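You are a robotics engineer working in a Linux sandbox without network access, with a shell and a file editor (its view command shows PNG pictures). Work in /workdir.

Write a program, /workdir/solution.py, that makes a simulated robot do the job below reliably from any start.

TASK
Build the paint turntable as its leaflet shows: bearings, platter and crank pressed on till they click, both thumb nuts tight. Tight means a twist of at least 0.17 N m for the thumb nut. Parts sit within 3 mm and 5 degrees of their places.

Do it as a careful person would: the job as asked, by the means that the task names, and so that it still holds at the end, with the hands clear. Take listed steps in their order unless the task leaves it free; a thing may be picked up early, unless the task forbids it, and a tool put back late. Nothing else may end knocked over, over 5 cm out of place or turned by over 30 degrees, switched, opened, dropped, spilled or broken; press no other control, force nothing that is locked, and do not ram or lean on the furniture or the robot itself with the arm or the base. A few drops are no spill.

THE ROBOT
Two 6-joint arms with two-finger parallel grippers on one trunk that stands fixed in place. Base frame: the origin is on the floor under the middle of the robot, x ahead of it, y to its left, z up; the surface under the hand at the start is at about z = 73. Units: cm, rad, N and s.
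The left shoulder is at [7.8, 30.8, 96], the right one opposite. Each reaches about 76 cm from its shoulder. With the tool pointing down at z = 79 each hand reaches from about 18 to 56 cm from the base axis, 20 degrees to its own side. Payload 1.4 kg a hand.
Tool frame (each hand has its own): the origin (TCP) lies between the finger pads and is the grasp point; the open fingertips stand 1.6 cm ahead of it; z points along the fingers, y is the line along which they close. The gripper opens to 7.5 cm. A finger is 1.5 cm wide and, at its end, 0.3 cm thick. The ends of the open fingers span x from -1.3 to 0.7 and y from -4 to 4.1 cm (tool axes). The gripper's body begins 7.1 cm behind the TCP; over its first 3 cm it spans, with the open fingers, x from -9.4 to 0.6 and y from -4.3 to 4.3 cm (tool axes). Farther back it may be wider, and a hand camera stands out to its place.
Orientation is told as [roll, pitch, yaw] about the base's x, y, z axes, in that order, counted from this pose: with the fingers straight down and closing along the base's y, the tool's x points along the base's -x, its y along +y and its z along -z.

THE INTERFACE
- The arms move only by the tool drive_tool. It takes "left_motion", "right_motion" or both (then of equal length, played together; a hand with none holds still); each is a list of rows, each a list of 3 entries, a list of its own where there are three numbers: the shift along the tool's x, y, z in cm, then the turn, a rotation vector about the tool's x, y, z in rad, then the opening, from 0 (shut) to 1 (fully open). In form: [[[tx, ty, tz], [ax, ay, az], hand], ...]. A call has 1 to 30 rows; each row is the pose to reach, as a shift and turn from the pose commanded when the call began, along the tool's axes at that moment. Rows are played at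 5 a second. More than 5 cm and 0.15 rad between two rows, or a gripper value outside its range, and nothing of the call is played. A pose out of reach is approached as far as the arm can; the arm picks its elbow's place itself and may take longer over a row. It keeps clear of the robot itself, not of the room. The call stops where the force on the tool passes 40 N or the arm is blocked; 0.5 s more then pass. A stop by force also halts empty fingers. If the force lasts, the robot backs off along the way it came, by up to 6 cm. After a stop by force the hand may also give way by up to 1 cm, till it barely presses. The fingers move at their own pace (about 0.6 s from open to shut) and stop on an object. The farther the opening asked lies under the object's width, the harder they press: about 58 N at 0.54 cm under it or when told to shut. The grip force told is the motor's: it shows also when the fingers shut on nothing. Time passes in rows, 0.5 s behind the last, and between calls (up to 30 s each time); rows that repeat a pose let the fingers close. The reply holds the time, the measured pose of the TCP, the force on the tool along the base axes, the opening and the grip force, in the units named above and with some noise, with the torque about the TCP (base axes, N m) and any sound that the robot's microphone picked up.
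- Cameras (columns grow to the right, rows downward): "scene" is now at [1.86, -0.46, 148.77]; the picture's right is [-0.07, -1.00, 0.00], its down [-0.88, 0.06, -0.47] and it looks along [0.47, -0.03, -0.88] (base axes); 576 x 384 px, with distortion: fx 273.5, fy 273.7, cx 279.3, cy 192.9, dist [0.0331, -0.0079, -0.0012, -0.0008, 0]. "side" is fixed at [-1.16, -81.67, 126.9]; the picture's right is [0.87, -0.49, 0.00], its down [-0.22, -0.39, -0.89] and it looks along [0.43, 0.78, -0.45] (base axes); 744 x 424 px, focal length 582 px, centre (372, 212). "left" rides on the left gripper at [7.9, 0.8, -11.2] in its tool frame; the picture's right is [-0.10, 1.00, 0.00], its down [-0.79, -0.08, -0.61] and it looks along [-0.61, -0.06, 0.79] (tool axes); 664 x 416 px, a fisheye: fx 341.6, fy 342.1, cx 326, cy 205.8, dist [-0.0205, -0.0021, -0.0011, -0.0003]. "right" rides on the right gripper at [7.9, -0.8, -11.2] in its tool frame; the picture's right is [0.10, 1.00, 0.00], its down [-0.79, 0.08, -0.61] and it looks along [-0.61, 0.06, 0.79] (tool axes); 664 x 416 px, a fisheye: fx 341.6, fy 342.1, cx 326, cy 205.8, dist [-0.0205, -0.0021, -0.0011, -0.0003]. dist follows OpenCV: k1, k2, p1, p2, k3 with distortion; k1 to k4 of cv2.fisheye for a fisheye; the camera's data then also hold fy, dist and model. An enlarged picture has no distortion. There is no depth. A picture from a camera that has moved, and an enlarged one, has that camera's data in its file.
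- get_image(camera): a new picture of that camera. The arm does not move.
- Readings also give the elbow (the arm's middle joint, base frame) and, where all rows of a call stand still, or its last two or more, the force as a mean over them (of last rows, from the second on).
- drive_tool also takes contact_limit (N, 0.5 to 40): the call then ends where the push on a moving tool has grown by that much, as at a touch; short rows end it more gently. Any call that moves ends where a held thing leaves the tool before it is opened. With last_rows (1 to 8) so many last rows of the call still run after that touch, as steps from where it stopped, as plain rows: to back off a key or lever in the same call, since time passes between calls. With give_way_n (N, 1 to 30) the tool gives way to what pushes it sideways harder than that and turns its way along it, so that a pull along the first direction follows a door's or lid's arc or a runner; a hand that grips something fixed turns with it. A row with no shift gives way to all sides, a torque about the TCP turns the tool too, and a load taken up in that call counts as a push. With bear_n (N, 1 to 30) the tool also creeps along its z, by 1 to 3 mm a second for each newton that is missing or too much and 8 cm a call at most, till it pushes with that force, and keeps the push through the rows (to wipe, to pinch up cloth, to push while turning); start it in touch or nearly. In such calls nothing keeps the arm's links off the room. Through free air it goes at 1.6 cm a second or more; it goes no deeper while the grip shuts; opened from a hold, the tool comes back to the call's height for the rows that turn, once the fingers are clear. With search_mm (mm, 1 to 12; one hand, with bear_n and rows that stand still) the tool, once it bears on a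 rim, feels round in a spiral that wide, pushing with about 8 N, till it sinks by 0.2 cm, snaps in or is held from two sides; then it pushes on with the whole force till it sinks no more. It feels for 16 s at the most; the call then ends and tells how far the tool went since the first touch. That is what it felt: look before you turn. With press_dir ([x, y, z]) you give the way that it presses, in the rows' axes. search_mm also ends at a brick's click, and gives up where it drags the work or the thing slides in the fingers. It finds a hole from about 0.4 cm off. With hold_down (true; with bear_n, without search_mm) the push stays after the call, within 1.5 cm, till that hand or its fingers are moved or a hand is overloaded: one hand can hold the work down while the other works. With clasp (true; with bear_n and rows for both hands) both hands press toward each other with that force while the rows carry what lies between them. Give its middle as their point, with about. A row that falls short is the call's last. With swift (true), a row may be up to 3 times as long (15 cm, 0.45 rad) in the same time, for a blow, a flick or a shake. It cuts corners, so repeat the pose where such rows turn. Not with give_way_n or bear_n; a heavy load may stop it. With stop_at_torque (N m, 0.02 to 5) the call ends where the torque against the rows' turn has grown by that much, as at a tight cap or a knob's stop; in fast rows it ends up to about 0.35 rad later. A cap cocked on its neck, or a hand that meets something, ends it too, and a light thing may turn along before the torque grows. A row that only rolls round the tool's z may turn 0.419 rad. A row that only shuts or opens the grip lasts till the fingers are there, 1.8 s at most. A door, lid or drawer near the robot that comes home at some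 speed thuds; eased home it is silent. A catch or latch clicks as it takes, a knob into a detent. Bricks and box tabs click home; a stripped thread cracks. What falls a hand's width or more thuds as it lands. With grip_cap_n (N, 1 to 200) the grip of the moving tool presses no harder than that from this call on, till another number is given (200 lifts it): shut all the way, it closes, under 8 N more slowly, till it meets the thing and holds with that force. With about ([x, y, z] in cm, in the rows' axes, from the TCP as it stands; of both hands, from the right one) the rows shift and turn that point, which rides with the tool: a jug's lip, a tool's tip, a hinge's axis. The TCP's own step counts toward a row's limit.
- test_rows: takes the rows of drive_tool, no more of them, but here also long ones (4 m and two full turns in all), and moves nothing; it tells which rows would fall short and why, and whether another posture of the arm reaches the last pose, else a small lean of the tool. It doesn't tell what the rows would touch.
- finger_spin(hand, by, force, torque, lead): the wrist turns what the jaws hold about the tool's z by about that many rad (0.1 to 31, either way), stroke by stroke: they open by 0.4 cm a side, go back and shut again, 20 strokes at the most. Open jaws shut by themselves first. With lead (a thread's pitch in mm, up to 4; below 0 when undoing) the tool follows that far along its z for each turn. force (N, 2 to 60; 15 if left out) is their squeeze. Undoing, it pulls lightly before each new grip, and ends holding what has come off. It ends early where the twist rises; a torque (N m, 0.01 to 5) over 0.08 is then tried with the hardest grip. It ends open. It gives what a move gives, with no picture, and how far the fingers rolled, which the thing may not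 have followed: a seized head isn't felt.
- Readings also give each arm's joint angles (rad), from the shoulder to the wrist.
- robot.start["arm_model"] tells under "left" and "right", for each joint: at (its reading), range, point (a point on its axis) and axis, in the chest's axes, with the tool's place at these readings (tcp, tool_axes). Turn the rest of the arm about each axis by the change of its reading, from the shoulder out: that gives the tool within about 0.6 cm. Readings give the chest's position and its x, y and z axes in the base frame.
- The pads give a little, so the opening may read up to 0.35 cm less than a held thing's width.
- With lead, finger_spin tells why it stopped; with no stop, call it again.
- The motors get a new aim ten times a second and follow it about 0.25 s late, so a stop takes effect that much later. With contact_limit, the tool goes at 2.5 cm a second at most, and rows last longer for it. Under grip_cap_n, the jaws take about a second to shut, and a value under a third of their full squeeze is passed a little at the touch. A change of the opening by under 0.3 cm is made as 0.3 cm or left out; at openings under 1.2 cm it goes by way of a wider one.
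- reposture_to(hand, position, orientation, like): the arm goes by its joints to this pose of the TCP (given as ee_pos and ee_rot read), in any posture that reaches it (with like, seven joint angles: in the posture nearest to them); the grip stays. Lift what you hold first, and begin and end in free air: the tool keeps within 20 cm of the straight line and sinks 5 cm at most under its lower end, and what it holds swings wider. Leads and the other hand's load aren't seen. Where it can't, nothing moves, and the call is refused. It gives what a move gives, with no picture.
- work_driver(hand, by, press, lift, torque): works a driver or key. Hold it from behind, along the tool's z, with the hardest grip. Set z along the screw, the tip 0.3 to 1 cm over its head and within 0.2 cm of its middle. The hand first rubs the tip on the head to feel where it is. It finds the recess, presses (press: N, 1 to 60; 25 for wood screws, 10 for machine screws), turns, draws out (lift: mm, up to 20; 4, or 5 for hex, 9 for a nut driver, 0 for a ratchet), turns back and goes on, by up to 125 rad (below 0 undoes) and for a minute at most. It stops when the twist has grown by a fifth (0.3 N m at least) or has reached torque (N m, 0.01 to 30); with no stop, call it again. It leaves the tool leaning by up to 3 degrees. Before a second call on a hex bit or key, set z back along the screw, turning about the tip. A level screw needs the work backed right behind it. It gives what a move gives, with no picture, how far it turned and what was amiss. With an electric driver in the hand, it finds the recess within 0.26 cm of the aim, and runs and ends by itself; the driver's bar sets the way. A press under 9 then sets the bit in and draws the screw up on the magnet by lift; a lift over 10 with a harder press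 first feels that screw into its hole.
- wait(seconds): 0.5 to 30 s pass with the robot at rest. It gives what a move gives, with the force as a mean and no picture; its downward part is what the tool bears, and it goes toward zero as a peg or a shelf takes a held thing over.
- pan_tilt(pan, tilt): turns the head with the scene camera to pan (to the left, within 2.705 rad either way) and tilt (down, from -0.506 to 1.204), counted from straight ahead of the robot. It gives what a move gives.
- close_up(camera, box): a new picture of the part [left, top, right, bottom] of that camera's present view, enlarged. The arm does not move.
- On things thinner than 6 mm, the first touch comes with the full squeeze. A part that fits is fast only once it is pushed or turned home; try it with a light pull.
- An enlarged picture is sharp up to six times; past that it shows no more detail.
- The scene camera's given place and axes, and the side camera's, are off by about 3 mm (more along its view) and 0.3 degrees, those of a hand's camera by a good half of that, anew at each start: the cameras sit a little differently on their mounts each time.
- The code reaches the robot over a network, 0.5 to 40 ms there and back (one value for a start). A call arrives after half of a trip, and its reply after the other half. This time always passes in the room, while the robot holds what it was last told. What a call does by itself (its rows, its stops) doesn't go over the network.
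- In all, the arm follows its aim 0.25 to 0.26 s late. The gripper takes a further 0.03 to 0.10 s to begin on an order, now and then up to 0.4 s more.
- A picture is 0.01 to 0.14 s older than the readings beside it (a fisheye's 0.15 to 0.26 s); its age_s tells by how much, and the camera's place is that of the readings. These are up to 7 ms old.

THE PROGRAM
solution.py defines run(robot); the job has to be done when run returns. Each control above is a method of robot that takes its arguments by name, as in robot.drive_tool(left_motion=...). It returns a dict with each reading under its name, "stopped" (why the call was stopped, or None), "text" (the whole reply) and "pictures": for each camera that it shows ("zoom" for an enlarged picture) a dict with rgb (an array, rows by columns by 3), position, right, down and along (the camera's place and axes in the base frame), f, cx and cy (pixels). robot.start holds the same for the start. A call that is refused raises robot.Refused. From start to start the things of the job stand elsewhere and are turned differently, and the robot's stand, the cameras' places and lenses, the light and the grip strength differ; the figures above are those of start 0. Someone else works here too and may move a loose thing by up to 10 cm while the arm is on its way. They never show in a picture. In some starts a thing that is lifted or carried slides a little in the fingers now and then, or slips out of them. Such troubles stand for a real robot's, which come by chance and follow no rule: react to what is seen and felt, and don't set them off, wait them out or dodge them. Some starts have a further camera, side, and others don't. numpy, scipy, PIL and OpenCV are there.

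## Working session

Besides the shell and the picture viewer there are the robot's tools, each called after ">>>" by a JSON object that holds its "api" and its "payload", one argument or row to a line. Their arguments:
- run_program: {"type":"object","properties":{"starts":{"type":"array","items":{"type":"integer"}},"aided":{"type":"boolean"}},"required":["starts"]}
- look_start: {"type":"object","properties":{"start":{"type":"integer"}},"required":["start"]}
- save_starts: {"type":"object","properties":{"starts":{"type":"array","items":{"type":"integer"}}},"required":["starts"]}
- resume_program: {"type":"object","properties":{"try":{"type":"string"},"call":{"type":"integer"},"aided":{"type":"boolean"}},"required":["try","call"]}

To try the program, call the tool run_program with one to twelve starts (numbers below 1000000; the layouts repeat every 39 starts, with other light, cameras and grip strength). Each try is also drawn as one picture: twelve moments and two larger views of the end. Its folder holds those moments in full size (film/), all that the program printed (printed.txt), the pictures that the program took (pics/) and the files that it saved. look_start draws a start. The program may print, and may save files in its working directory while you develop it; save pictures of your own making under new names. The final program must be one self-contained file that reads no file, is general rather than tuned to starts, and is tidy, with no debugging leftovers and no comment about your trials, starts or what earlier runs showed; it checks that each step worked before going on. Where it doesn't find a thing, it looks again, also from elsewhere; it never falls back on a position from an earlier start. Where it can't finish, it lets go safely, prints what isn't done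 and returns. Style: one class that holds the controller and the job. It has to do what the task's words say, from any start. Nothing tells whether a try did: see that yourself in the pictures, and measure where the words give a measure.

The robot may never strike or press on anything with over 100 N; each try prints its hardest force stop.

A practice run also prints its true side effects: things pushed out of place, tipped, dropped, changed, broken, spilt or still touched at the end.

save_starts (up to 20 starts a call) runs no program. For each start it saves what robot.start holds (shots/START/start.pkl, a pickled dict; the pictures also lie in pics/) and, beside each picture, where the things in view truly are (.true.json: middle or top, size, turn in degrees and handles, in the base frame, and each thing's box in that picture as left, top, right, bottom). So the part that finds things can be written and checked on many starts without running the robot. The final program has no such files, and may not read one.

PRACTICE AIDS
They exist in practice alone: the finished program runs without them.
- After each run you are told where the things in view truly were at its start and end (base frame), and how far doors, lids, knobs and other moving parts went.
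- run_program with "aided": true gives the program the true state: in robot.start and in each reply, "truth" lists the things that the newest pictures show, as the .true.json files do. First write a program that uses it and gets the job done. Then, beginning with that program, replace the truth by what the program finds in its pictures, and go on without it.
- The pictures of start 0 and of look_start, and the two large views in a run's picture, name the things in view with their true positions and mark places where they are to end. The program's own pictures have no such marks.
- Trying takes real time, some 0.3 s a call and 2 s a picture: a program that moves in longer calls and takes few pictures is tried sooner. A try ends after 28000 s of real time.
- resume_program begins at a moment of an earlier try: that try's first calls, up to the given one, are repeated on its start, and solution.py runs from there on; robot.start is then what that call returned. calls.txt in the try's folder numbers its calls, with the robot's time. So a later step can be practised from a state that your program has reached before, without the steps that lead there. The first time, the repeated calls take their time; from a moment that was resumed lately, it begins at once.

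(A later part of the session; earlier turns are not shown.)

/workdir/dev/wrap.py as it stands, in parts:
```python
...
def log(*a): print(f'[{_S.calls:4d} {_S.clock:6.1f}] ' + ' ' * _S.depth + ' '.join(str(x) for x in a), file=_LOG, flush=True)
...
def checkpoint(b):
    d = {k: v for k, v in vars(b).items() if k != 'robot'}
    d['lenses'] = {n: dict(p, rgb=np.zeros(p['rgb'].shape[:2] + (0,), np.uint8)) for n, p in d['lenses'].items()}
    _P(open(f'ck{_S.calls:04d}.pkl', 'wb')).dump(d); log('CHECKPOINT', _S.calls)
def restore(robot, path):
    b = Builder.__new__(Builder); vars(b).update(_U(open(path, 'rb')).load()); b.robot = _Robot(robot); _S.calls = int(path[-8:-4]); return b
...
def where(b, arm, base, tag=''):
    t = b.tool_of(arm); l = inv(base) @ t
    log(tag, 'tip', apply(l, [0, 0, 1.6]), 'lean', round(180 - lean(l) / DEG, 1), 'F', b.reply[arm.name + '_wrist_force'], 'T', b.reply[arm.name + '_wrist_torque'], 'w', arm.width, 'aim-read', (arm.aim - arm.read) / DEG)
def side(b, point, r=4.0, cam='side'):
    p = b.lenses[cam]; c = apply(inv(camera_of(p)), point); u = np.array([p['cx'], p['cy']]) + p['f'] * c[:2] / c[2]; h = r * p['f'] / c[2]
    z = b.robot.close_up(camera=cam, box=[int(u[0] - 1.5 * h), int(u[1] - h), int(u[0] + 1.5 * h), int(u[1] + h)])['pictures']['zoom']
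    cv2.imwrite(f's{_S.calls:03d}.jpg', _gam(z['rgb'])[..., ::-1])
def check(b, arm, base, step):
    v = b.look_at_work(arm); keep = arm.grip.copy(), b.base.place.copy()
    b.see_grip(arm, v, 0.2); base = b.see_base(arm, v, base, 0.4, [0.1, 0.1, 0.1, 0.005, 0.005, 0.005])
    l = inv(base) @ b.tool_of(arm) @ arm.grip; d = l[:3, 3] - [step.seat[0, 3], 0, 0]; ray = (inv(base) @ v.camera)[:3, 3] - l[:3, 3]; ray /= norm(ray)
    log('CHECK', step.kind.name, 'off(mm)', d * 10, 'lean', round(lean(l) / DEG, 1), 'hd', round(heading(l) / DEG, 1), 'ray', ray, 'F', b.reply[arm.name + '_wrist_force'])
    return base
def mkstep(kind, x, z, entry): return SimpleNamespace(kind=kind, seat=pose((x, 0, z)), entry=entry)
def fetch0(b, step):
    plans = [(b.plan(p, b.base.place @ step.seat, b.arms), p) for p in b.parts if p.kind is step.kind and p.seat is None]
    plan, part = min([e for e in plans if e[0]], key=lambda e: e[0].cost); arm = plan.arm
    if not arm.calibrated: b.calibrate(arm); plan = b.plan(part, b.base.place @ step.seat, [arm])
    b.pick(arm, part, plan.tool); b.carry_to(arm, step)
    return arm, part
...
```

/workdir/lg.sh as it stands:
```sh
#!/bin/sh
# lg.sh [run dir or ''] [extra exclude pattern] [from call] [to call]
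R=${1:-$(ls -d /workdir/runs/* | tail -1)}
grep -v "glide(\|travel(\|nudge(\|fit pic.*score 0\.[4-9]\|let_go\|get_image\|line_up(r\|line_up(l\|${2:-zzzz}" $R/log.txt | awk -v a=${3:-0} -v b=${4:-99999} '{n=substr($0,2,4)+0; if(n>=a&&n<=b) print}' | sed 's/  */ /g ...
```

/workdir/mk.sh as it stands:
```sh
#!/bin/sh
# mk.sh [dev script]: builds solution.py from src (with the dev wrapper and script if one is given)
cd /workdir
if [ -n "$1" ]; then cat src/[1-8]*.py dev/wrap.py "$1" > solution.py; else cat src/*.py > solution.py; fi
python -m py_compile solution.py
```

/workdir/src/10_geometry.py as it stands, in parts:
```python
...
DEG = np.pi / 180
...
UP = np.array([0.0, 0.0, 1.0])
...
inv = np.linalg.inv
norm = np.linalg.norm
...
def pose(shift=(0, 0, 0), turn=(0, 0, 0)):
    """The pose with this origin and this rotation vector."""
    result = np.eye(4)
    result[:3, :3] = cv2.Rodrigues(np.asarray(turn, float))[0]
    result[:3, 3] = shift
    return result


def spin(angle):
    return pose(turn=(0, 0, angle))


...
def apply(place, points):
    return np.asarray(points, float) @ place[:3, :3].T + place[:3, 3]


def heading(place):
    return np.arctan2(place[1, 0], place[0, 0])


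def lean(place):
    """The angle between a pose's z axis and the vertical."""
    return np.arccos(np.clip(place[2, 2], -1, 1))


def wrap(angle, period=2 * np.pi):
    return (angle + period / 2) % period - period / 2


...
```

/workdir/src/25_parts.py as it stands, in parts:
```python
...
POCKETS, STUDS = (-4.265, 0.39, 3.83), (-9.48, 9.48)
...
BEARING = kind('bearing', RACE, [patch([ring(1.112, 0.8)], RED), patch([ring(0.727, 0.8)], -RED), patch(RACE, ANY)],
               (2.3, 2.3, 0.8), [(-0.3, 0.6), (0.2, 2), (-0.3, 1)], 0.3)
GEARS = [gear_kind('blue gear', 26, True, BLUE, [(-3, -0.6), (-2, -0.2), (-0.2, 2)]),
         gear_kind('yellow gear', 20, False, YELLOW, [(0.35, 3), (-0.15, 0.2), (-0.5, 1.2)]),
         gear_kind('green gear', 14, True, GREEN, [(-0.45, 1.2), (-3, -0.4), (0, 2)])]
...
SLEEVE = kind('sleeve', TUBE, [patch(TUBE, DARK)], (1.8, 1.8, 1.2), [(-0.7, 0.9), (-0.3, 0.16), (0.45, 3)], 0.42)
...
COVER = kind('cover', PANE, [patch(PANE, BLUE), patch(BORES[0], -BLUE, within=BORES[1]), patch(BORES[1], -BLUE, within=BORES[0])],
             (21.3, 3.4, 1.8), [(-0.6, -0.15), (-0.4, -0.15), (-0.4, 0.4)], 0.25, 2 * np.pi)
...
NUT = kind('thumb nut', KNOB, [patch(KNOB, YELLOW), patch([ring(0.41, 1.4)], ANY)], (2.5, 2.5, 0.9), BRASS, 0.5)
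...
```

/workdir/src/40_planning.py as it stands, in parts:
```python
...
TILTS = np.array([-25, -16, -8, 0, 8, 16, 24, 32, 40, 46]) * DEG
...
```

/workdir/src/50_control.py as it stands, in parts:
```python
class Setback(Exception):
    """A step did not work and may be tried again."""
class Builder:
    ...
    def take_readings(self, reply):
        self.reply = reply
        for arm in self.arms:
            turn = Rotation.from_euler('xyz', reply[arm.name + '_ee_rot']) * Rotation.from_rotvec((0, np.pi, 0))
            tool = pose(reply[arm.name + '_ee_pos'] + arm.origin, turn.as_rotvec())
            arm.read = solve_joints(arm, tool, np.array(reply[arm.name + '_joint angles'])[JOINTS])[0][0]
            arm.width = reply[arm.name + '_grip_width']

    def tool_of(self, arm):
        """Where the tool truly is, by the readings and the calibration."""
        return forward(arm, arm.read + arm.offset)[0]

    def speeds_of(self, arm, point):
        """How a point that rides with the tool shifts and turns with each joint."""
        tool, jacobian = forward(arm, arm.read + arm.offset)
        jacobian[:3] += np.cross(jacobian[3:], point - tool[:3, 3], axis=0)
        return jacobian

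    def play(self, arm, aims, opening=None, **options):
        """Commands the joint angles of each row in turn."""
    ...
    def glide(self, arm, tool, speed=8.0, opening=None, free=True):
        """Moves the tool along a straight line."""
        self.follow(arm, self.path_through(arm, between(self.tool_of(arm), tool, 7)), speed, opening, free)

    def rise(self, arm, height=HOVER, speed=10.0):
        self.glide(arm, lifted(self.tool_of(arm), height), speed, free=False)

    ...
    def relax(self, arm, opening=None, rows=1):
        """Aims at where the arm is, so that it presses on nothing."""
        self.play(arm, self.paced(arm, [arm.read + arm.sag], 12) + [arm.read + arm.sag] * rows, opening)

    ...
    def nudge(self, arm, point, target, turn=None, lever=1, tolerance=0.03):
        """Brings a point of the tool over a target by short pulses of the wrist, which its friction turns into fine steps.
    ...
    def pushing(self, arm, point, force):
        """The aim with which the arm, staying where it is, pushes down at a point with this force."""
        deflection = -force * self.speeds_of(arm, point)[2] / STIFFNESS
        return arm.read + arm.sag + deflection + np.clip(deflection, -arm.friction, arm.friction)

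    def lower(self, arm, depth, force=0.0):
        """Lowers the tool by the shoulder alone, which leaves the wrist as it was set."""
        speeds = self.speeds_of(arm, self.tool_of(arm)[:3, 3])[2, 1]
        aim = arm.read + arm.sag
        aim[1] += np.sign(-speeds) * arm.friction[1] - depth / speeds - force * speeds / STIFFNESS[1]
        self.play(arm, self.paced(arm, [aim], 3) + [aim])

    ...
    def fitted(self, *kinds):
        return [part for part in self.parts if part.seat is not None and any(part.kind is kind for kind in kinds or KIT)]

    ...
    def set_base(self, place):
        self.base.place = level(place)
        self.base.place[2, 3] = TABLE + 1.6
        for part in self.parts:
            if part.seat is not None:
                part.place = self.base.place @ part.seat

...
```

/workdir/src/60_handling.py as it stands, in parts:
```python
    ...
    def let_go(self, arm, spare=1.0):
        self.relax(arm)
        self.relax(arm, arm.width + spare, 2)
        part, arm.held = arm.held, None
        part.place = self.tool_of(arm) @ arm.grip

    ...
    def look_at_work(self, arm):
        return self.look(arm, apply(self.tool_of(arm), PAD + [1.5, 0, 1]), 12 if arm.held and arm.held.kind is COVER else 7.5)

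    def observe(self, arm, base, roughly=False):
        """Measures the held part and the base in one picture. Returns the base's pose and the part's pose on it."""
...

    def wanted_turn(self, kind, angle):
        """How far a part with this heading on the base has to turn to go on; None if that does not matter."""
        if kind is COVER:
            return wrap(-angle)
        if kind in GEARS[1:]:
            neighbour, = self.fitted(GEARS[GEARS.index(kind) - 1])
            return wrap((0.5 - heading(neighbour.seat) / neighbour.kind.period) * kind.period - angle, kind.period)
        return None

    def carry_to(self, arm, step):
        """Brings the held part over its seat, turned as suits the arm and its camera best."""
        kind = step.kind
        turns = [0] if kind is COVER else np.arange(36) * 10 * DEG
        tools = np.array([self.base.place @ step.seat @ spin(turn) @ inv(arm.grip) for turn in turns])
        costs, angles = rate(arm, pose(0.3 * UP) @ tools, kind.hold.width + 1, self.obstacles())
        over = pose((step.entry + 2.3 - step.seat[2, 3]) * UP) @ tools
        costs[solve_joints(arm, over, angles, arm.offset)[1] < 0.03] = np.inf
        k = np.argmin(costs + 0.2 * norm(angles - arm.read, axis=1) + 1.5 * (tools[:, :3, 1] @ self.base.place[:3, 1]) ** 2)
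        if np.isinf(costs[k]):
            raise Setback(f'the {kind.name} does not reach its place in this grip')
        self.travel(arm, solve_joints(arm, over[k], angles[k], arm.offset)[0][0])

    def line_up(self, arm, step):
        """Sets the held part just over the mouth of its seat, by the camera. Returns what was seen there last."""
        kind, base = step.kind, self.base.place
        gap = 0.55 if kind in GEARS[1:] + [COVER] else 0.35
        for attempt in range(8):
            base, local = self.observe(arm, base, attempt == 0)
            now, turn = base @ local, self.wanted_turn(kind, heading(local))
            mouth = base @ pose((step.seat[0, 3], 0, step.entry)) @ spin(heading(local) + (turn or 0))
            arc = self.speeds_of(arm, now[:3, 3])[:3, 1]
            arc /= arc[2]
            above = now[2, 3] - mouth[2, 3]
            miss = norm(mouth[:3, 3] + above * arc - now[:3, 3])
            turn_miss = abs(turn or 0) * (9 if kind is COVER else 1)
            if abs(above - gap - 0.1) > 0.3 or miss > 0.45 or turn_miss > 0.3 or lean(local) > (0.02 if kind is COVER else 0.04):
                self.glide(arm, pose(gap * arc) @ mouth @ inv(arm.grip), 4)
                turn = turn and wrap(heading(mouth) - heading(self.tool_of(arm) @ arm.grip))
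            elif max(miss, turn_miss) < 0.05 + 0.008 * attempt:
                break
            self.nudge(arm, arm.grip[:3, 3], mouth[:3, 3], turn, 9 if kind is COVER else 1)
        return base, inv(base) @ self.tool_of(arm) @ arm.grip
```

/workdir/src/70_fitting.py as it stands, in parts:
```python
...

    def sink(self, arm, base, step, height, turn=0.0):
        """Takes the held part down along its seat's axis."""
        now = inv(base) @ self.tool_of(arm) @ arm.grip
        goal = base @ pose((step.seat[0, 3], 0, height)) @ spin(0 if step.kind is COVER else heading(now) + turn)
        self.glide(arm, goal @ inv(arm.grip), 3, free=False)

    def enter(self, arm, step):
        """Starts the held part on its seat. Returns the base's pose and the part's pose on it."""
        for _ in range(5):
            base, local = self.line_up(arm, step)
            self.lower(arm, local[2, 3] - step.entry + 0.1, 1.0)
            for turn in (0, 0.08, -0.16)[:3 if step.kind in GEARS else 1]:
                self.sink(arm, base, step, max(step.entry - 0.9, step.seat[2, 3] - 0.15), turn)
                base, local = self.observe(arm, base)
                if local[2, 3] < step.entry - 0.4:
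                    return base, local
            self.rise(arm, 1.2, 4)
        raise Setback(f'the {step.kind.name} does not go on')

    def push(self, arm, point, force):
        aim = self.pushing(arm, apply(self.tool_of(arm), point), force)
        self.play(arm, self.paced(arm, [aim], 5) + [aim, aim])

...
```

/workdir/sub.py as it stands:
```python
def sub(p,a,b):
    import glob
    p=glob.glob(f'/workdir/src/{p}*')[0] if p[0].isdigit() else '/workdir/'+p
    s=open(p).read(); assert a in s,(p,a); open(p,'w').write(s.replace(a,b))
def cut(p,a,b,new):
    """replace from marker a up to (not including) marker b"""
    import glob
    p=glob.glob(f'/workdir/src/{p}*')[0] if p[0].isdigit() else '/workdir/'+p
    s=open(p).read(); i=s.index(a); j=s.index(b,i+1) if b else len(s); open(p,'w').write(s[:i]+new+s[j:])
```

View /workdir/pics/m.png

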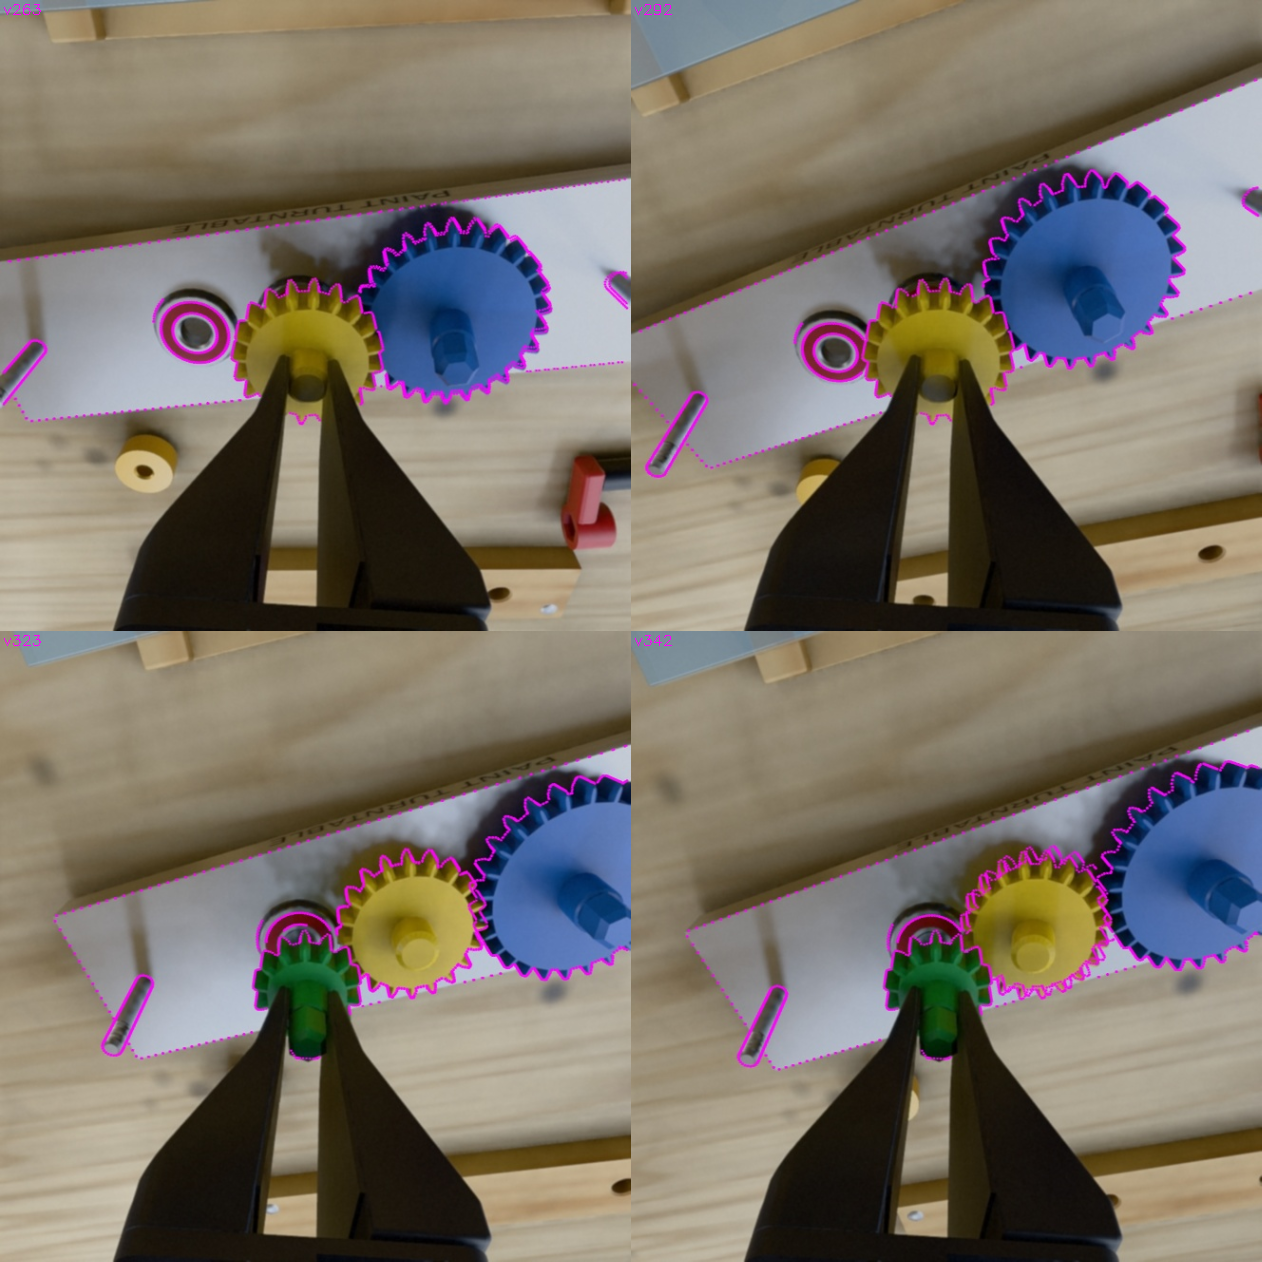

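```bash
cd /workdir && python - <<'E'
from sub import *
cut('60','''    def wanted_turn(''','''    def carry_to(''','')
cut('60','''    def line_up(''','','''    def come_beside(self, arm, step):
        """Sets a held gear down beside its neighbour with a tooth facing a gap, so that they can mesh sideways."""
        kind, base = step.kind, self.base.place
        neighbour, = self.fitted(GEARS[GEARS.index(kind) - 1])
        beside = np.array([step.seat[0, 3] + 0.55, 0, step.entry + 0.18])
        for attempt in range(5):
            base, local = self.observe(arm, base, attempt == 0)
            turn = wrap((0.5 - heading(neighbour.seat) / neighbour.kind.period) * kind.period - heading(local), kind.period)
            if (np.abs(local[:3, 3] - beside) < [0.3, 0.15, 0.15]).all() and abs(turn) < 0.06:
                return
            if local[2, 3] > 1.4:
                self.glide(arm, base @ pose(beside + 0.7 * UP) @ spin(heading(local) + turn) @ inv(arm.grip), 4)
            self.glide(arm, base @ pose(beside) @ spin(heading(local) + turn) @ inv(arm.grip), 3, free=False)

    def line_up(self, arm, step):
        """Sets the held part just over the mouth of its seat, by the camera. Returns what was seen there last."""
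        kind, base = step.kind, self.base.place
        gap = 0.12 if kind in GEARS[1:] else 0.55 if kind is COVER else 0.35
        for attempt in range(8):
            base, local = self.observe(arm, base, attempt == 0 and kind not in GEARS[1:])
            now, turn = base @ local, wrap(-heading(local)) if kind is COVER else None
            mouth = base @ pose((step.seat[0, 3], 0, step.entry)) @ spin(heading(local) + (turn or 0))
            arc = self.speeds_of(arm, now[:3, 3])[:3, 1]
            arc /= arc[2]
            above = now[2, 3] - mouth[2, 3]
            miss, turn_miss = norm(mouth[:3, 3] + above * arc - now[:3, 3]), 9 * abs(turn or 0)
            if above < -0.1 and miss < 0.25 and kind in GEARS[1:]:
                break
            if abs(above - gap - 0.1) > 0.3 or miss > 0.45 or turn_miss > 0.3 or lean(local) > (0.02 if kind is COVER else 0.04):
                self.glide(arm, pose(gap * arc) @ mouth @ inv(arm.grip), 4)
                turn = turn and wrap(heading(mouth) - heading(self.tool_of(arm) @ arm.grip))
            elif max(miss, turn_miss) < 0.05 + 0.008 * attempt:
                break
            self.nudge(arm, arm.grip[:3, 3], mouth[:3, 3], turn, 9)
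        return base, inv(base) @ self.tool_of(arm) @ arm.grip
''')
cut('70','''    def enter(''','''    def push(''','''    def enter(self, arm, step):
        """Starts the held part on its seat. Returns the base's pose and the part's pose on it."""
        for _ in range(5):
            if step.kind in GEARS[1:]:
                self.come_beside(arm, step)
            base, local = self.line_up(arm, step)
            self.lower(arm, max(local[2, 3] - step.entry + 0.1, 0), 1.0)
            self.sink(arm, base, step, max(step.entry - 0.9, step.seat[2, 3] - 0.05))
            base, local = self.observe(arm, base)
            if local[2, 3] < step.entry - 0.4:
                return base, local
            self.rise(arm, 1.2, 4)
        raise Setback(f'the {step.kind.name} does not go on')

''')
sub('70',"def sink(self, arm, base, step, height, turn=0.0):","def sink(self, arm, base, step, height):")
sub('70',"heading(now) + turn)","heading(now))")
E
cat > dev/x4.py <<'E'
STEPS0 = [mkstep(BEARING, x, -0.5, -0.07) for x in POCKETS] + [mkstep(k, x, -0.5, 0.22) for k, x in zip(GEARS, POCKETS)] + [mkstep(SLEEVE, x, 0, 3.8) for x in STUDS] + [mkstep(COVER, 0, 2.0, 3.95)]
def run(robot):
    b = restore(robot, '/workdir/runs/029_start12/ck0254.pkl'); arm = b.arms[0]; part = arm.held
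    try:
      for k, step in enumerate(STEPS0[4:]):
        if k: arm, part = fetch0(b, step); checkpoint(b)
        base, local = b.enter(arm, step); b.sink(arm, base, step, step.seat[2, 3] - 0.1)
        check(b, arm, base, step)
        b.let_go(arm); part.seat = step.seat; b.set_base(b.base.place)
        b.rise(arm); checkpoint(b)
    except Setback as e: print(e)
E
./mk.sh dev/x4.py
```

```text
(no output)
```

>>> {"api": "resume_program", "payload": {
  "try": "runs/029_start12",
  "call": 254
}}

```text
start 12: the program ran to its end; ended at 598 s after 274 calls; force stops 0; side effects: none; picture: runs/030_start12/film.png
truly, at the start (base frame, cm): turntable base middle [36.6, -10.3, 75.8], turned -84.0 degrees; blue gear middle [52.0, -9.0, 76.0], turned -90.0 degrees; yellow gear middle [47.4, -27.5, 74.7], turned -9.0 degrees; green gear middle [37.5, -27.9, 75.3], turned 158.0 degrees; spacer sleeve middle [51.9, 18.3, 74.0], turned 34.0 degrees; spacer sleeve middle [59.4, 4.9, 74.0], turned -28.0 degrees; clear cover middle [26.9, -8.5, 74.6], turned -89.0 degrees; ball bearing middle [33.9, 11.6, 73.4], turned 151.0 degrees; ball bearing middle [21.7, 7.3, 73.4], turned -113.0 degrees; ball bearing middle [21.2, -2.5, 73.4], turned -124.0 degrees; thumb nut middle [28.0, 10.8, 73.7], turned 15.0 degrees; thumb nut middle [43.5, -17.4, 73.7], turned 87.0 degrees; white platter middle [46.8, 10.8, 74.0], turned 134.0 degrees; red crank middle [46.1, 2.3, 73.9], turned -174.0 degrees; blue pipe middle [31.5, -38.5, 78.1], turned 90.0 degrees; white pipe middle [36.5, -38.5, 78.1], turned 90.0 degrees
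truly, at the end (base frame, cm): turntable base middle [36.6, -10.3, 75.8], turned -84.0 degrees; blue gear middle [36.2, -6.0, 76.5], turned -81.0 degrees; yellow gear middle [36.7, -10.6, 75.8], turned 28.0 degrees; green gear middle [37.0, -14.1, 76.5], turned 103.0 degrees; spacer sleeve middle [35.7, -0.8, 75.6], turned -14.0 degrees; spacer sleeve middle [37.6, -19.7, 75.6], turned -45.0 degrees; clear cover middle [36.6, -10.2, 77.0], turned -85.0 degrees; ball bearing middle [36.2, -6.0, 74.5], turned 68.0 degrees; ball bearing middle [36.7, -10.7, 74.5], turned -66.0 degrees; ball bearing middle [37.0, -14.1, 74.5], turned -135.0 degrees; thumb nut middle [28.0, 10.8, 73.7], turned 15.0 degrees; thumb nut middle [43.5, -17.4, 73.7], turned 87.0 degrees; white platter middle [46.8, 10.8, 74.0], turned 134.0 degrees; red crank middle [46.1, 2.3, 73.9], turned -174.0 degrees; white pipe middle [36.5, -38.5, 78.1], turned 90.0 degrees; red pipe middle [41.5, -38.5, 78.1], turned 90.0 degrees
```

```bash
cd /workdir && ./lg.sh runs/030_start12 "push\|pick\|plan\|carry" | cut -c1-140
```

```text
[254 0.0] enter(right, yellow gear)
[254 0.0] come_beside(right, yellow gear)
[256 291.5] observe(right, True) w 1.04 F [1.4, -0.3, 1.4] part [0.23 0.08 2.31] lean 0.1 hd 139.7
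[260 295.9] observe(right, False) w 1.04 F [0.5, 0.0, 2.1] part [0.71 -0.19 0.27] lean 0.4 hd 131.7
[263 299.2] observe(right, False) w 1.04 F [5.2, 3.7, -1.4] part [0.78 -0.14 0.24] lean 0.1 hd 131.4
[266 302.1] observe(right, False) w 1.04 F [-3.2, -1.1, -1.7] part [0.87 -0.16 0.37] lean 0.4 hd 131.3
[269 304.9] observe(right, False) w 1.04 F [4.6, 3.6, -1.8] part [0.91 -0.2 0.25] lean 0.2 hd 131.2
[272 308.0] observe(right, False) w 1.04 F [-7.8, -2.0, 0.9] part [0.97 -0.08 0.4 ] lean 0.3 hd 131.5
[277 312.9] observe(right, False) w 1.04 F [1.7, 0.6, 0.0] part [0.56 0.07 0.27] lean 0.7 hd 130.9
[282 317.3] observe(right, False) w 1.04 F [-0.4, 0.0, -1.0] part [0.34 0.02 0.3 ] lean 1.2 hd 130.8
[283 319.5] lower(right, 0.18, 1.00) w 1.04 F [-2.2, -0.7, 2.4] part [0.41 -0.1 0.02] lean 1.3 hd 130.8
[284 320.8] sink(right, yellow gear, -0.55) w 1.04 F [0.1, -1.0, 4.9] part [0.37 -0.02 -0.59] lean 0.4 hd 130.5
[286 321.8] observe(right) w 1.04 F [2.2, -0.7, 5.7] part [0.42 -0.02 -0.49] lean 0.7 hd 130.5
[287 323.8] sink(right, yellow gear, -0.60) w 1.04 F [5.7, 1.7, 4.0] part [0.41 0.03 -0.44] lean 0.3 hd 130.2
[289 324.8] CHECK yellow gear off(mm) [0.28 -0.18 -4.87] lean 0.5 hd 130.0 ray [-0.06 -0.46 0.89] F [5.2, 1.0, 2.8]
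[292 329.2] CHECKPOINT 292
[304 344.0] CHECKPOINT 304
[304 344.0] enter(right, green gear)
[304 344.0] come_beside(right, green gear)
[306 345.0] observe(right, True) w 1.09 F [-2.9, -2.1, 1.1] part [3.88 -0.06 2.38] lean 0.5 hd 39.5
[310 349.8] observe(right, False) w 1.09 F [0.4, 0.2, 3.3] part [4.18 -0.17 0.39] lean 0.2 hd 32.9
[313 352.8] observe(right, False) w 1.09 F [-5.8, -0.9, 0.9] part [4.15 0.01 0.35] lean 0.3 hd 33.3
[315 354.5] observe(right, False) w 1.09 F [-5.2, -0.5, 1.1] part [4.16 0.04 0.35] lean 0.4 hd 33.3
[325 363.8] observe(right, False) w 1.09 F [1.9, 0.7, -0.7] part [4.05 0.22 0.43] lean 0.6 hd 33.2
[328 366.4] observe(right, False) w 1.09 F [1.3, -0.1, -0.7] part [3.8 0.16 0.48] lean 1.0 hd 33.3
[329 368.6] lower(right, 0.36, 1.00) w 1.09 F [-2.1, -1.6, 3.5] part [3.86 -0.17 -0. ] lean 0.7 hd 33.3
[330 370.1] sink(right, green gear, -0.55) w 1.09 F [-1.4, -1.2, 1.7] part [3.89 -0.03 -0.59] lean 0.4 hd 33.2
[332 371.1] observe(right) w 1.09 F [-1.8, -1.4, 2.6] part [3.88 0.03 -0.49] lean 0.3 hd 33.0
[333 372.7] sink(right, green gear, -0.60) w 1.09 F [-0.4, -2.6, 4.1] part [3.83 0.03 -0.48] lean 0.2 hd 32.9
[335 373.7] CHECK green gear off(mm) [0.47 0.32 -4.94] lean 0.3 hd 32.9 ray [-0.46 -0.03 0.89] F [-1.4, -1.2, 4.7]
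[338 378.1] CHECKPOINT 338
[354 403.9] CHECKPOINT 354
[354 403.9] enter(left, sleeve)
[356 404.9] observe(left, True) w 1.46 F [0.4, 0.4, 2.4] part [-9.76 0.08 6.03] lean 1.3 hd 30.9
[367 415.6] observe(left, False) w 1.46 F [1.6, -1.5, -0.5] part [-9.25 -0.08 4.12] lean 0.3 hd 30.8
[371 418.9] observe(left, False) w 1.46 F [0.7, -0.7, -0.3] part [-9.42 0.11 4.07] lean 0.7 hd 30.9
[372 420.9] lower(left, 0.37, 1.00) w 1.46 F [-1.6, 1.2, 2.3] part [-9.42 0.05 3.97] lean 0.7 hd 30.7
[373 422.5] sink(left, sleeve, 2.90) w 1.46 F [-0.5, -1.4, 2.3] part [-9.46 -0.11 3.05] lean 0.3 hd 30.6
[375 423.5] observe(left) w 1.46 F [-0.6, -0.6, 2.4] part [-9.47 -0.1 3.14] lean 0.3 hd 30.7
[376 426.1] sink(left, sleeve, -0.10) w 1.46 F [-1.5, -0.2, 4.5] part [-9.48 -0.17 0.09] lean 0.3 hd 30.7
[378 427.2] CHECK sleeve off(mm) [-0.06 -1.1 0.52] lean 0.6 hd 30.6 ray [0.12 -0.48 0.87] F [-0.3, 0.0, 4.6]
[381 431.4] CHECKPOINT 381
[393 446.8] lower(left, 0.22) w 3.36 F [-4.7, 3.2, 2.6]
[398 453.9] CHECKPOINT 398
[398 453.9] enter(left, sleeve)
[400 455.0] fit pic400 score 0.39 n 217 d(mm) [0.04 0.27 0.18] (deg) [0.06 0.11 8.1 ] at [36.87 -13.43 74.29] lean 0.3
[400 455.0] observe(left, True) w 1.46 F [-2.4, 10.0, 1.0] part [9.45 -0.85 5.98] lean 0.4 hd 68.3
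[410 464.8] observe(left, False) w 1.46 F [-0.9, 1.1, -0.9] part [9.75 -0.15 4.26] lean 0.5 hd 68.2
[413 467.1] fit pic413 score 0.39 n 216 d(mm) [0.18 0.19 0.24] (deg) [-0.19 -0.3 25.49] at [36.99 -13.37 74.43] lean 0.1
[413 467.1] observe(left, False) w 1.46 F [1.0, -0.2, -0.5] part [9.63 0.08 4.35] lean 0.4 hd 68.6
[414 469.5] lower(left, 0.65, 1.00) w 1.46 F [-2.0, 4.6, 2.0] part [9.41 -0.03 3.6 ] lean 1.2 hd 68.6
[415 471.4] sink(left, sleeve, 2.90) w 1.46 F [-1.0, -5.9, 3.6] part [9.58 0.05 3.7 ] lean 0.3 hd 68.5
[417 472.4] fit pic417 score 0.39 n 212 d(mm) [0.08 0.08 0.32] (deg) [-0.09 0.13 25.78] at [36.98 -13.36 74.41] lean 0.3
[417 472.4] observe(left) w 1.46 F [0.1, -5.4, 3.9] part [9.56 0.05 3.73] lean 0.3 hd 68.3
[420 476.0] fit pic420 score 0.39 n 213 d(mm) [-0.45 0.2 0.75] (deg) [0.15 0.28 0.38] at [37.14 -13.36 74.54] lean 0.3
[420 476.0] observe(left, True) w 1.46 F [0.2, 0.8, -3.4] part [9.7 0.1 4.83] lean 0.4 hd 68.3
[431 486.8] fit pic431 score 0.32 n 49 d(mm) [-1.19 0.04 -0.13] (deg) [-0.02 0.12 3.58] at [36.43 -9.84 74.41] lean 0.5
[431 486.8] fit pic431 score 0.39 n 209 d(mm) [0.38 0.15 0.13] (deg) [-0.01 0.13 -0.35] at [37.02 -13.33 74.42] lean 0.5
[431 486.8] observe(left, False) w 1.46 F [0.1, -1.3, -0.3] part [9.76 0.12 4.67] lean 0.2 hd 68.2
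[436 491.6] fit pic436 score 0.39 n 209 d(mm) [0.22 0.11 0.24] (deg) [-0.07 0.13 -0.12] at [36.99 -13.33 74.43] lean 0.3
[436 491.6] observe(left, False) w 1.46 F [-1.1, 1.4, -0.4] part [9.63 0.08 4.11] lean 0.2 hd 68.1
[445 499.5] observe(left, False) w 1.46 F [0.5, -1.3, 0.6] part [9.53 0.02 4.04] lean 0.3 hd 68.1
[446 501.7] lower(left, 0.34, 1.00) w 1.46 F [-0.3, 1.0, 2.2] part [9.46 -0.04 3.61] lean 0.6 hd 68.1
[447 503.2] sink(left, sleeve, 2.90) w 1.46 F [-2.1, -2.5, 7.1] part [9.55 -0. 3.59] lean 0.8 hd 68.4
[449 504.2] fit pic449 score 0.38 n 213 d(mm) [0.08 0.02 0.26] (deg) [-0.16 0.16 0.12] at [36.9 -13.33 74.28] lean 0.4
[449 504.2] observe(left) w 1.46 F [-1.6, -1.7, 6.3] part [9.56 0.08 3.75] lean 1.0 hd 68.3
[452 508.2] fit pic452 score 0.34 n 212 d(mm) [-0.51 0.23 0.74] (deg) [0.03 0.11 0.44] at [37.17 -13.37 74.47] lean 0.3
[452 508.2] observe(left, True) w 1.46 F [-0.4, -0.7, -3.2] part [9.61 0.11 4.71] lean 1.1 hd 68.3
[463 519.2] fit pic463 score 0.39 n 212 d(mm) [0.21 0.09 0.21] (deg) [-0.02 0.16 -0.5 ] at [37. -13.35 74.45] lean 0.4
[463 519.2] observe(left, False) w 1.46 F [0.3, -1.9, 0.3] part [9.8 0.1 4.57] lean 0.7 hd 68.4
[470 526.2] fit pic470 score 0.38 n 213 d(mm) [0.15 0.04 0.26] (deg) [-0.05 0.16 0.05] at [36.99 -13.33 74.45] lean 0.4
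[470 526.2] observe(left, False) w 1.46 F [0.7, -2.9, -0.6] part [9.7 0.07 4.45] lean 0.5 hd 68.4
[471 528.5] lower(left, 0.75, 1.00) w 1.46 F [-1.6, 0.9, 2.8] part [9.47 -0.06 3.43] lean 0.6 hd 68.3
[472 530.0] sink(left, sleeve, 2.90) w 1.46 F [-0.4, -0.3, 2.5] part [9.51 -0.04 2.95] lean 0.2 hd 68.1
[474 531.0] fit pic474 score 0.35 n 226 d(mm) [-0.03 -0.06 0.38] (deg) [-0.27 0.05 25.43] at [36.87 -13.32 74.32] lean 0.2
[474 531.0] observe(left) w 1.46 F [-0.4, -0.9, 2.5] part [9.52 0.07 3.08] lean 0.1 hd 68.0
[475 533.6] sink(left, sleeve, -0.10) w 1.46 F [0.2, -0.8, 3.4] part [9.59 0. 0.02] lean 0.3 hd 68.0
[477 534.6] fit pic477 score 0.36 n 36 d(mm) [-0.1 1.06 -0.1 ] (deg) [0.06 0.05 4.07] at [36.29 -9.88 74.29] lean 0.2
[477 534.6] fit pic477 score 0.32 n 217 d(mm) [0.21 0.06 0.23] (deg) [-0.09 -0.27 0.22] at [36.81 -13.38 74.31] lean 0.2
[477 534.6] CHECK sleeve off(mm) [0.53 0.89 -0.21] lean 0.1 hd 67.9 ray [-0.44 -0.86 0.26] F [-1.4, -0.9, 4.8]
[480 538.8] CHECKPOINT 480
[494 563.8] CHECKPOINT 494
[494 563.8] enter(right, cover)
[497 565.8] fit pic497 score 0.33 n 264 d(mm) [0.1 0.14 1.27] (deg) [0. 0.81 -0.19] at [35.99 -9.48 80.97] lean 0.7
[497 565.8] fit pic497 score 0.00 n 0 d(mm) [0. -0. 0.] (deg) [0. 0. 0.] at [36.62 -13.4 74.1 ] lean 0.0
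[497 565.8] observe(right, True) w 3.14 F [-5.5, -4.5, -0.3] part [-0.14 -0.2 6.37] lean 0.6 hd 1.7
[505 573.8] fit pic505 score 0.31 n 261 d(mm) [0.17 -0.07 -0.34] (deg) [0. -0.07 0.07] at [36.41 -9.43 79.04] lean 0.2
[505 573.8] fit pic505 score 0.00 n 0 d(mm) [0. -0. 0.] (deg) [-0. -0. -0.] at [35.8 -5.35 74.11] lean 0.0
[505 573.8] fit pic505 score 0.00 n 0 d(mm) [0. -0. 0.] (deg) [-0. -0. -0.] at [36.3 -9.98 74.11] lean 0.0
[505 573.8] fit pic505 score 0.00 n 0 d(mm) [0. 0. 0.] (deg) [-0. 0. 0.] at [36.66 -13.4 74.11] lean 0.0
[505 573.8] observe(right, False) w 3.14 F [1.3, 1.3, -0.2] part [-0.14 0.17 4.43] lean 0.2 hd 0.1
[506 575.6] lower(right, 0.58, 1.00) w 3.14 F [-3.5, -3.5, 2.4] part [-0.06 -0.03 4.03] lean 0.7 hd 0.1
[507 577.1] sink(right, cover, 3.05) w 3.14 F [1.9, 2.4, 8.6] part [-0.08 0.05 3.86] lean 0.2 hd -0.0
[509 578.1] fit pic509 score 0.37 n 267 d(mm) [-0.05 -0.01 -0.14] (deg) [0. 0.32 0.09] at [36.29 -9.5 78.45] lean 0.3
[509 578.1] fit pic509 score 0.00 n 0 d(mm) [0. 0. 0.] (deg) [0. -0. 0.] at [35.77 -5.35 73.99] lean 0.1
[509 578.1] fit pic509 score 0.33 n 36 d(mm) [0.2 0.36 0.01] (deg) [-0.03 -0.05 0.31] at [36.28 -9.94 73.99] lean 0.1
[509 578.1] fit pic509 score 0.00 n 0 d(mm) [0. 0. 0.] (deg) [0. 0. 0.] at [36.64 -13.4 73.98] lean 0.1
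[509 578.1] observe(right) w 3.14 F [1.7, 2.6, 9.5] part [-0.09 0.08 3.96] lean 0.3 hd 0.0
[512 581.5] fit pic512 score 0.31 n 272 d(mm) [-0.08 -0.06 -0.39] (deg) [0. 0.04 0.03] at [36.3 -9.47 79.7 ] lean 0.5
[512 581.5] fit pic512 score 0.00 n 0 d(mm) [0. 0. 0.] (deg) [0. -0. -0.] at [35.77 -5.35 74.15] lean 0.1
[512 581.5] fit pic512 score 0.00 n 0 d(mm) [-0. 0. 0.] (deg) [0. 0. 0.] at [36.64 -13.4 74.16] lean 0.1
[512 581.5] observe(right, True) w 3.14 F [0.2, 1.0, -4.1] part [-0.11 0.08 5.04] lean 0.5 hd 0.1
[518 587.3] fit pic518 score 0.30 n 272 d(mm) [0.01 -0.03 0.05] (deg) [0. 0.15 -0.01] at [36.46 -9.4 79.17] lean 0.1
[518 587.3] fit pic518 score 0.00 n 0 d(mm) [-0. 0. 0.] (deg) [0. -0. 0.] at [35.77 -5.37 74.07] lean 0.1
[518 587.3] fit pic518 score 0.00 n 0 d(mm) [0. -0. 0.] (deg) [0. 0. -0.] at [36.27 -9.99 74.08] lean 0.1
[518 587.3] fit pic518 score 0.00 n 0 d(mm) [0. 0. 0.] (deg) [0. -0. 0.] at [36.64 -13.41 74.08] lean 0.1
[518 587.3] observe(right, False) w 3.14 F [1.1, 0.2, -1.0] part [-0.17 0.25 4.59] lean 0.2 hd -0.1
[519 589.0] lower(right, 0.74, 1.00) w 3.14 F [-3.3, -2.4, 2.0] part [0.06 -0.1 3.91] lean 1.1 hd -0.0
[520 590.5] sink(right, cover, 3.05) w 3.14 F [0.0, 0.8, 2.2] part [0.13 -0.02 3.12] lean 0.4 hd -0.0
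[522 591.5] fit pic522 score 0.33 n 269 d(mm) [-0.17 0.03 -0.02] (deg) [-0. 0.04 0.03] at [36.21 -9.71 77.64] lean 0.3
[522 591.5] fit pic522 score 0.00 n 0 d(mm) [-0. -0. -0.] (deg) [0. 0. -0.] at [35.73 -5.4 74. ] lean 0.1
[522 591.5] fit pic522 score 0.00 n 0 d(mm) [0. -0. 0.] (deg) [-0. 0. 0.] at [36.6 -13.44 74.01] lean 0.1
[522 591.5] observe(right) w 3.14 F [0.1, 0.1, 2.7] part [0.08 0.01 3.14] lean 0.3 hd -0.1
[523 593.3] sink(right, cover, 1.90) w 3.14 F [-0.2, 0.0, 2.4] part [0.04 -0.03 2.07] lean 0.1 hd -0.1
[525 594.3] fit pic525 score 0.25 n 269 d(mm) [-0.1 0.01 0.13] (deg) [-0. 0.3 -0.01] at [36.16 -9.67 76.59] lean 0.1
[525 594.3] fit pic525 score 0.00 n 0 d(mm) [-0. 0. 0.] (deg) [-0. 0. 0.] at [35.69 -5.42 73.99] lean 0.1
[525 594.3] fit pic525 score 0.00 n 0 d(mm) [-0. 0. 0.] (deg) [-0. -0. 0.] at [36.56 -13.47 74. ] lean 0.1
[525 594.3] CHECK cover off(mm) [0.18 0.1 20.94] lean 0.2 hd -0.0 ray [0.51 0.06 0.86] F [-0.5, 0.6, 2.6]
[528 598.4] CHECKPOINT 528
```

```bash
cd /workdir && python - <<'E'
from sub import *
sub('dev/wrap.py',"def fetch0(","""STEPS0 = [mkstep(BEARING, x, -0.5, -0.07) for x in POCKETS] + [mkstep(k, x, -0.5, 0.22) for k, x in zip(GEARS, POCKETS)] + [mkstep(SLEEVE, x, 0, 3.8) for x in STUDS] + [mkstep(COVER, 0, 2.0, 3.95)]
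def fetch0(""")
sub('70','''    def enter(''','''    def wiggle(self, arm, force, depth):
        """Bears on the held part and circles the wrist ever wider, till the part has sunk by depth."""
        top = self.tool_of(arm)[2, 3]
        centre = self.pushing(arm, apply(self.tool_of(arm), arm.grip[:3, 3]), force)
        for radius in (1.1, 1.5, 1.9, 2.3, 2.8):
            turns = np.arange(8) * np.pi / 4
            self.play(arm, [centre + np.r_[0, 0, 0, np.cos(turn), np.sin(turn), 0] * radius * DEG for turn in turns] + [centre])
            log('wiggle', radius, 'sunk', top - self.tool_of(arm)[2, 3], self.tool_of(arm)[:3, 3], self.reply[arm.name + '_wrist_force'])
            if self.tool_of(arm)[2, 3] < top - depth:
                return

    def enter(''')
E
cat > dev/x4.py <<'E'
def run(robot):
    global TILTS
    b = restore(robot, '/workdir/runs/030_start12/ck0528.pkl'); TILTS = np.array([0.0])
    step = mkstep(NUT, STUDS[1], 2.8, 3.8)
    arm, part = fetch0(b, step); checkpoint(b)
    base, local = b.line_up(arm, step); checkpoint(b)
    b.lower(arm, local[2, 3] - step.entry + 0.1, 1.0); base = check(b, arm, base, step); side(b, part.place[:3, 3] * 0 + apply(base, [STUDS[1], 0, 3.5]), 3)
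    b.wiggle(arm, 3, 0.3); base = check(b, arm, base, step); side(b, apply(base, [STUDS[1], 0, 3.5]), 3); checkpoint(b)
    b.relax(arm)
    for k in range(3):
        r = b.robot.finger_spin(hand=arm.name, by=12, lead=1.0, torque=0.25); b.take_readings(r); where(b, arm, base, 'spun'); side(b, apply(base, [STUDS[1], 0, 3.5]), 3)
        b.look_at_work(arm)
E
./mk.sh dev/x4.py
```

```text
(no output)
```

>>> {"api": "resume_program", "payload": {
  "try": "runs/030_start12",
  "call": 528
}}

```text
start 12: the program ran to its end; ended at 871 s after 103 calls; force stops 0; side effects: none; picture: runs/031_start12/film.png
truly, at the start (base frame, cm): turntable base middle [36.6, -10.3, 75.8], turned -84.0 degrees; blue gear middle [52.0, -9.0, 76.0], turned -90.0 degrees; yellow gear middle [47.4, -27.5, 74.7], turned -9.0 degrees; green gear middle [37.5, -27.9, 75.3], turned 158.0 degrees; spacer sleeve middle [51.9, 18.3, 74.0], turned 34.0 degrees; spacer sleeve middle [59.4, 4.9, 74.0], turned -28.0 degrees; clear cover middle [26.9, -8.5, 74.6], turned -89.0 degrees; ball bearing middle [33.9, 11.6, 73.4], turned 151.0 degrees; ball bearing middle [21.7, 7.3, 73.4], turned -113.0 degrees; ball bearing middle [21.2, -2.5, 73.4], turned -124.0 degrees; thumb nut middle [28.0, 10.8, 73.7], turned 15.0 degrees; thumb nut middle [43.5, -17.4, 73.7], turned 87.0 degrees; white platter middle [46.8, 10.8, 74.0], turned 134.0 degrees; red crank middle [46.1, 2.3, 73.9], turned -174.0 degrees; blue pipe middle [31.5, -38.5, 78.1], turned 90.0 degrees; white pipe middle [36.5, -38.5, 78.1], turned 90.0 degrees
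truly, at the end (base frame, cm): turntable base middle [37.2, -10.6, 75.8], turned -81.0 degrees; blue gear middle [36.6, -6.4, 76.5], turned -77.0 degrees; yellow gear middle [37.3, -10.9, 75.8], turned 28.0 degrees; green gear middle [37.8, -14.3, 76.5], turned 108.0 degrees; spacer sleeve middle [40.1, 2.2, 74.0], turned -89.0 degrees; spacer sleeve middle [42.7, -19.9, 73.8], turned -82.0 degrees; clear cover middle [43.1, -9.8, 74.2], turned -86.0 degrees; ball bearing middle [37.3, -10.9, 74.5], turned -63.0 degrees; ball bearing middle [37.8, -14.3, 74.5], turned -132.0 degrees; thumb nut middle [28.0, 10.8, 73.7], turned 15.0 degrees; thumb nut middle [38.6, -19.9, 78.7], turned -33.0 degrees; white platter middle [46.8, 10.8, 74.0], turned 134.0 degrees; red crank middle [46.4, 2.3, 73.9], turned -168.0 degrees; red pipe middle [41.5, -38.5, 78.1], turned 90.0 degrees; white pipe middle [36.5, -38.5, 78.1], turned 90.0 degrees; orange pipe middle [46.5, -38.5, 78.1], turned 90.0 degrees
```

```bash
cd /workdir && grep -v "glide(\|nudge(\|score 0\.[4-9]\|n 0 d" runs/031_start12/log.txt | sed 's/  */ /g' | cut -c1-330 | head -70; head -5 runs/031_start12/calls.txt; tail -3 runs/031_start12/calls.txt
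```

```text
[ 528 0.0] plan(thumb nut, [ 37.17 -19.08 77.4 ], [right,left]) -> right c1.0 [ 0. 45. 0.] 
[ 528 0.0] plan(thumb nut, [ 37.17 -19.08 77.4 ], [right,left]) -> right c1.3 [ 0. 120.01 0. ] 
[ 528 0.0] pick(right, thumb nut, [ 43.43 -16.8 75.05])
[ 529 601.5] travel(right, [ 0.38 0.74 1.5 0.84 1.55 -0.39], 4.20) tcp [ 44.1 -16.58 80.76] w 4.12 F [-7.3, -2.1, 0.4] q [ 21.28 42.32 85.67 47.13 88.43 -22.4 ] miss [-0.27 -0.34 -0.23 -1.12 -0.56 -0.25]
[ 538 611.4] lower(right, 0.12) w 4.12 F [-4.0, -1.5, 1.8]
[ 542 615.4] =pick tcp [ 43.17 -16.97 80.41] w 2.27 F [-0.7, -0.5, -4.2]
[ 542 615.4] carry_to(right, thumb nut)
[ 543 617.8] travel(right, [0.31 0.48 1.85 0.74 1.55 0.12]) tcp [ 37.21 -18.99 82.27] w 2.27 F [1.0, 1.2, 1.6] q [ 17.87 28.46 105.51 42.49 88.27 6.47] miss [-0. 0.98 -0.21 -0.15 -0.51 -0.52]
[ 543 617.8] CHECKPOINT 543
[ 543 617.8] line_up(right, thumb nut)
[ 545 618.8] observe(right, True) w 2.27 F [-0.4, 1.4, 0.9] part [ 8.91 -0.03 5.72] lean 0.7 hd 50.1
[ 556 629.1] observe(right, False) w 2.27 F [-0.2, 1.6, 2.3] part [9.32 0.3 4.87] lean 0.7 hd 50.2
[ 564 636.7] observe(right, False) w 2.27 F [-0.8, 1.1, -1.1] part [9.35 0.61 4.9 ] lean 1.3 hd 50.2
[ 568 640.5] observe(right, False) w 2.27 F [-2.1, -0.5, 1.5] part [9.35 0.58 4.85] lean 1.1 hd 49.7
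[ 579 650.9] observe(right, False) w 2.27 F [-1.3, 0.7, 2.3] part [9.39 0.5 4.84] lean 1.1 hd 49.7
[ 582 653.6] observe(right, False) w 2.27 F [-3.8, -1.0, 9.0] part [9.36 0.54 4.67] lean 1.0 hd 49.2
[ 593 663.7] observe(right, False) w 2.27 F [-2.2, 0.0, 4.0] part [ 9.43 -0.77 3.88] lean 2.0 hd 49.0
[ 597 667.7] observe(right, False) w 2.27 F [-3.3, -0.3, 1.3] part [9.5 0.08 3.91] lean 0.5 hd 48.9
[ 606 676.6] CHECKPOINT 606
[ 607 677.8] lower(right, -0.28, 1.00) w 2.27 F [-3.7, 0.4, 6.0] part [ 9.5 -0.1 3.35] lean 1.2 hd 48.5
[ 609 678.8] CHECK thumb nut off(mm) [-0.44 0.04 33.67] lean 1.0 hd 48.6 ray [ 0.11 -0.48 0.87] F [-4.3, -0.3, 6.3]
[ 610 678.8] wiggle(right, 3, 0.30)
[ 611 681.3] wiggle 1.1 sunk 0.02016552415571482 [ 37.24 -19.53 79.69] [-2.1, 1.7, 9.8]
[ 612 683.6] wiggle 1.5 sunk 0.02028279748374473 [ 37.24 -19.51 79.69] [-0.1, 0.2, 7.9]
[ 613 686.0] wiggle 1.9 sunk 0.029047260866050806 [ 37.25 -19.5 79.68] [-2.2, 0.8, 8.8]
[ 614 688.3] wiggle 2.3 sunk 0.039251272746184895 [ 37.24 -19.5 79.67] [-2.0, 0.6, 9.6]
[ 615 690.6] wiggle 2.8 sunk 0.029286963240565456 [ 37.25 -19.5 79.68] [-1.6, 0.7, 7.8]
[ 617 691.6] CHECK thumb nut off(mm) [-0.46 0.19 33.25] lean 0.8 hd 48.5 ray [ 0.11 -0.49 0.87] F [-3.1, 0.2, 9.3]
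[ 618 691.6] CHECKPOINT 618
[ 620 767.5] > finger_spin None fingers rolled: 1.623 / strokes: 5
[ 620 767.5] spun tip [9.31 0.19 0.97] lean 4.1 F [0.2, -0.3, 1.7] T [-0.02, 0.06, 0.03] w 7.5 aim-read [ 6.88 6.58 -17.72 10.32 2.02 -109.69]
[ 624 795.6] > finger_spin the arm has no room for the strokes fingers rolled: 0.052 / strokes: 3 / stopped: the arm has no room for the strokes
[ 624 795.6] spun tip [9.28 0.03 0.35] lean 5.5 F [5.0, 2.1, 0.8] T [-0.1, 0.1, 0.05] w 2.07 aim-read [ 7.3 4.96 -17.22 10.36 2.9 -109.7 ]
[ 628 869.5] > finger_spin None fingers rolled: 0.052 / strokes: 3
[ 628 869.5] spun tip [9.65 1.31 2.79] lean 5.6 F [-0.2, -0.7, 2.2] T [0.05, 0.01, 0.06] w 7.5 aim-read [ 8.56 7.46 -13.86 5.21 3.76 -109.75]
1 3.4 s drive_tool
2 6.5 s drive_tool
3 7.7 s pan_tilt
4 7.7 s close_up
5 7.7 s close_up
629 869.5 s close_up
630 870.5 s wait
631 870.5 s close_up
```

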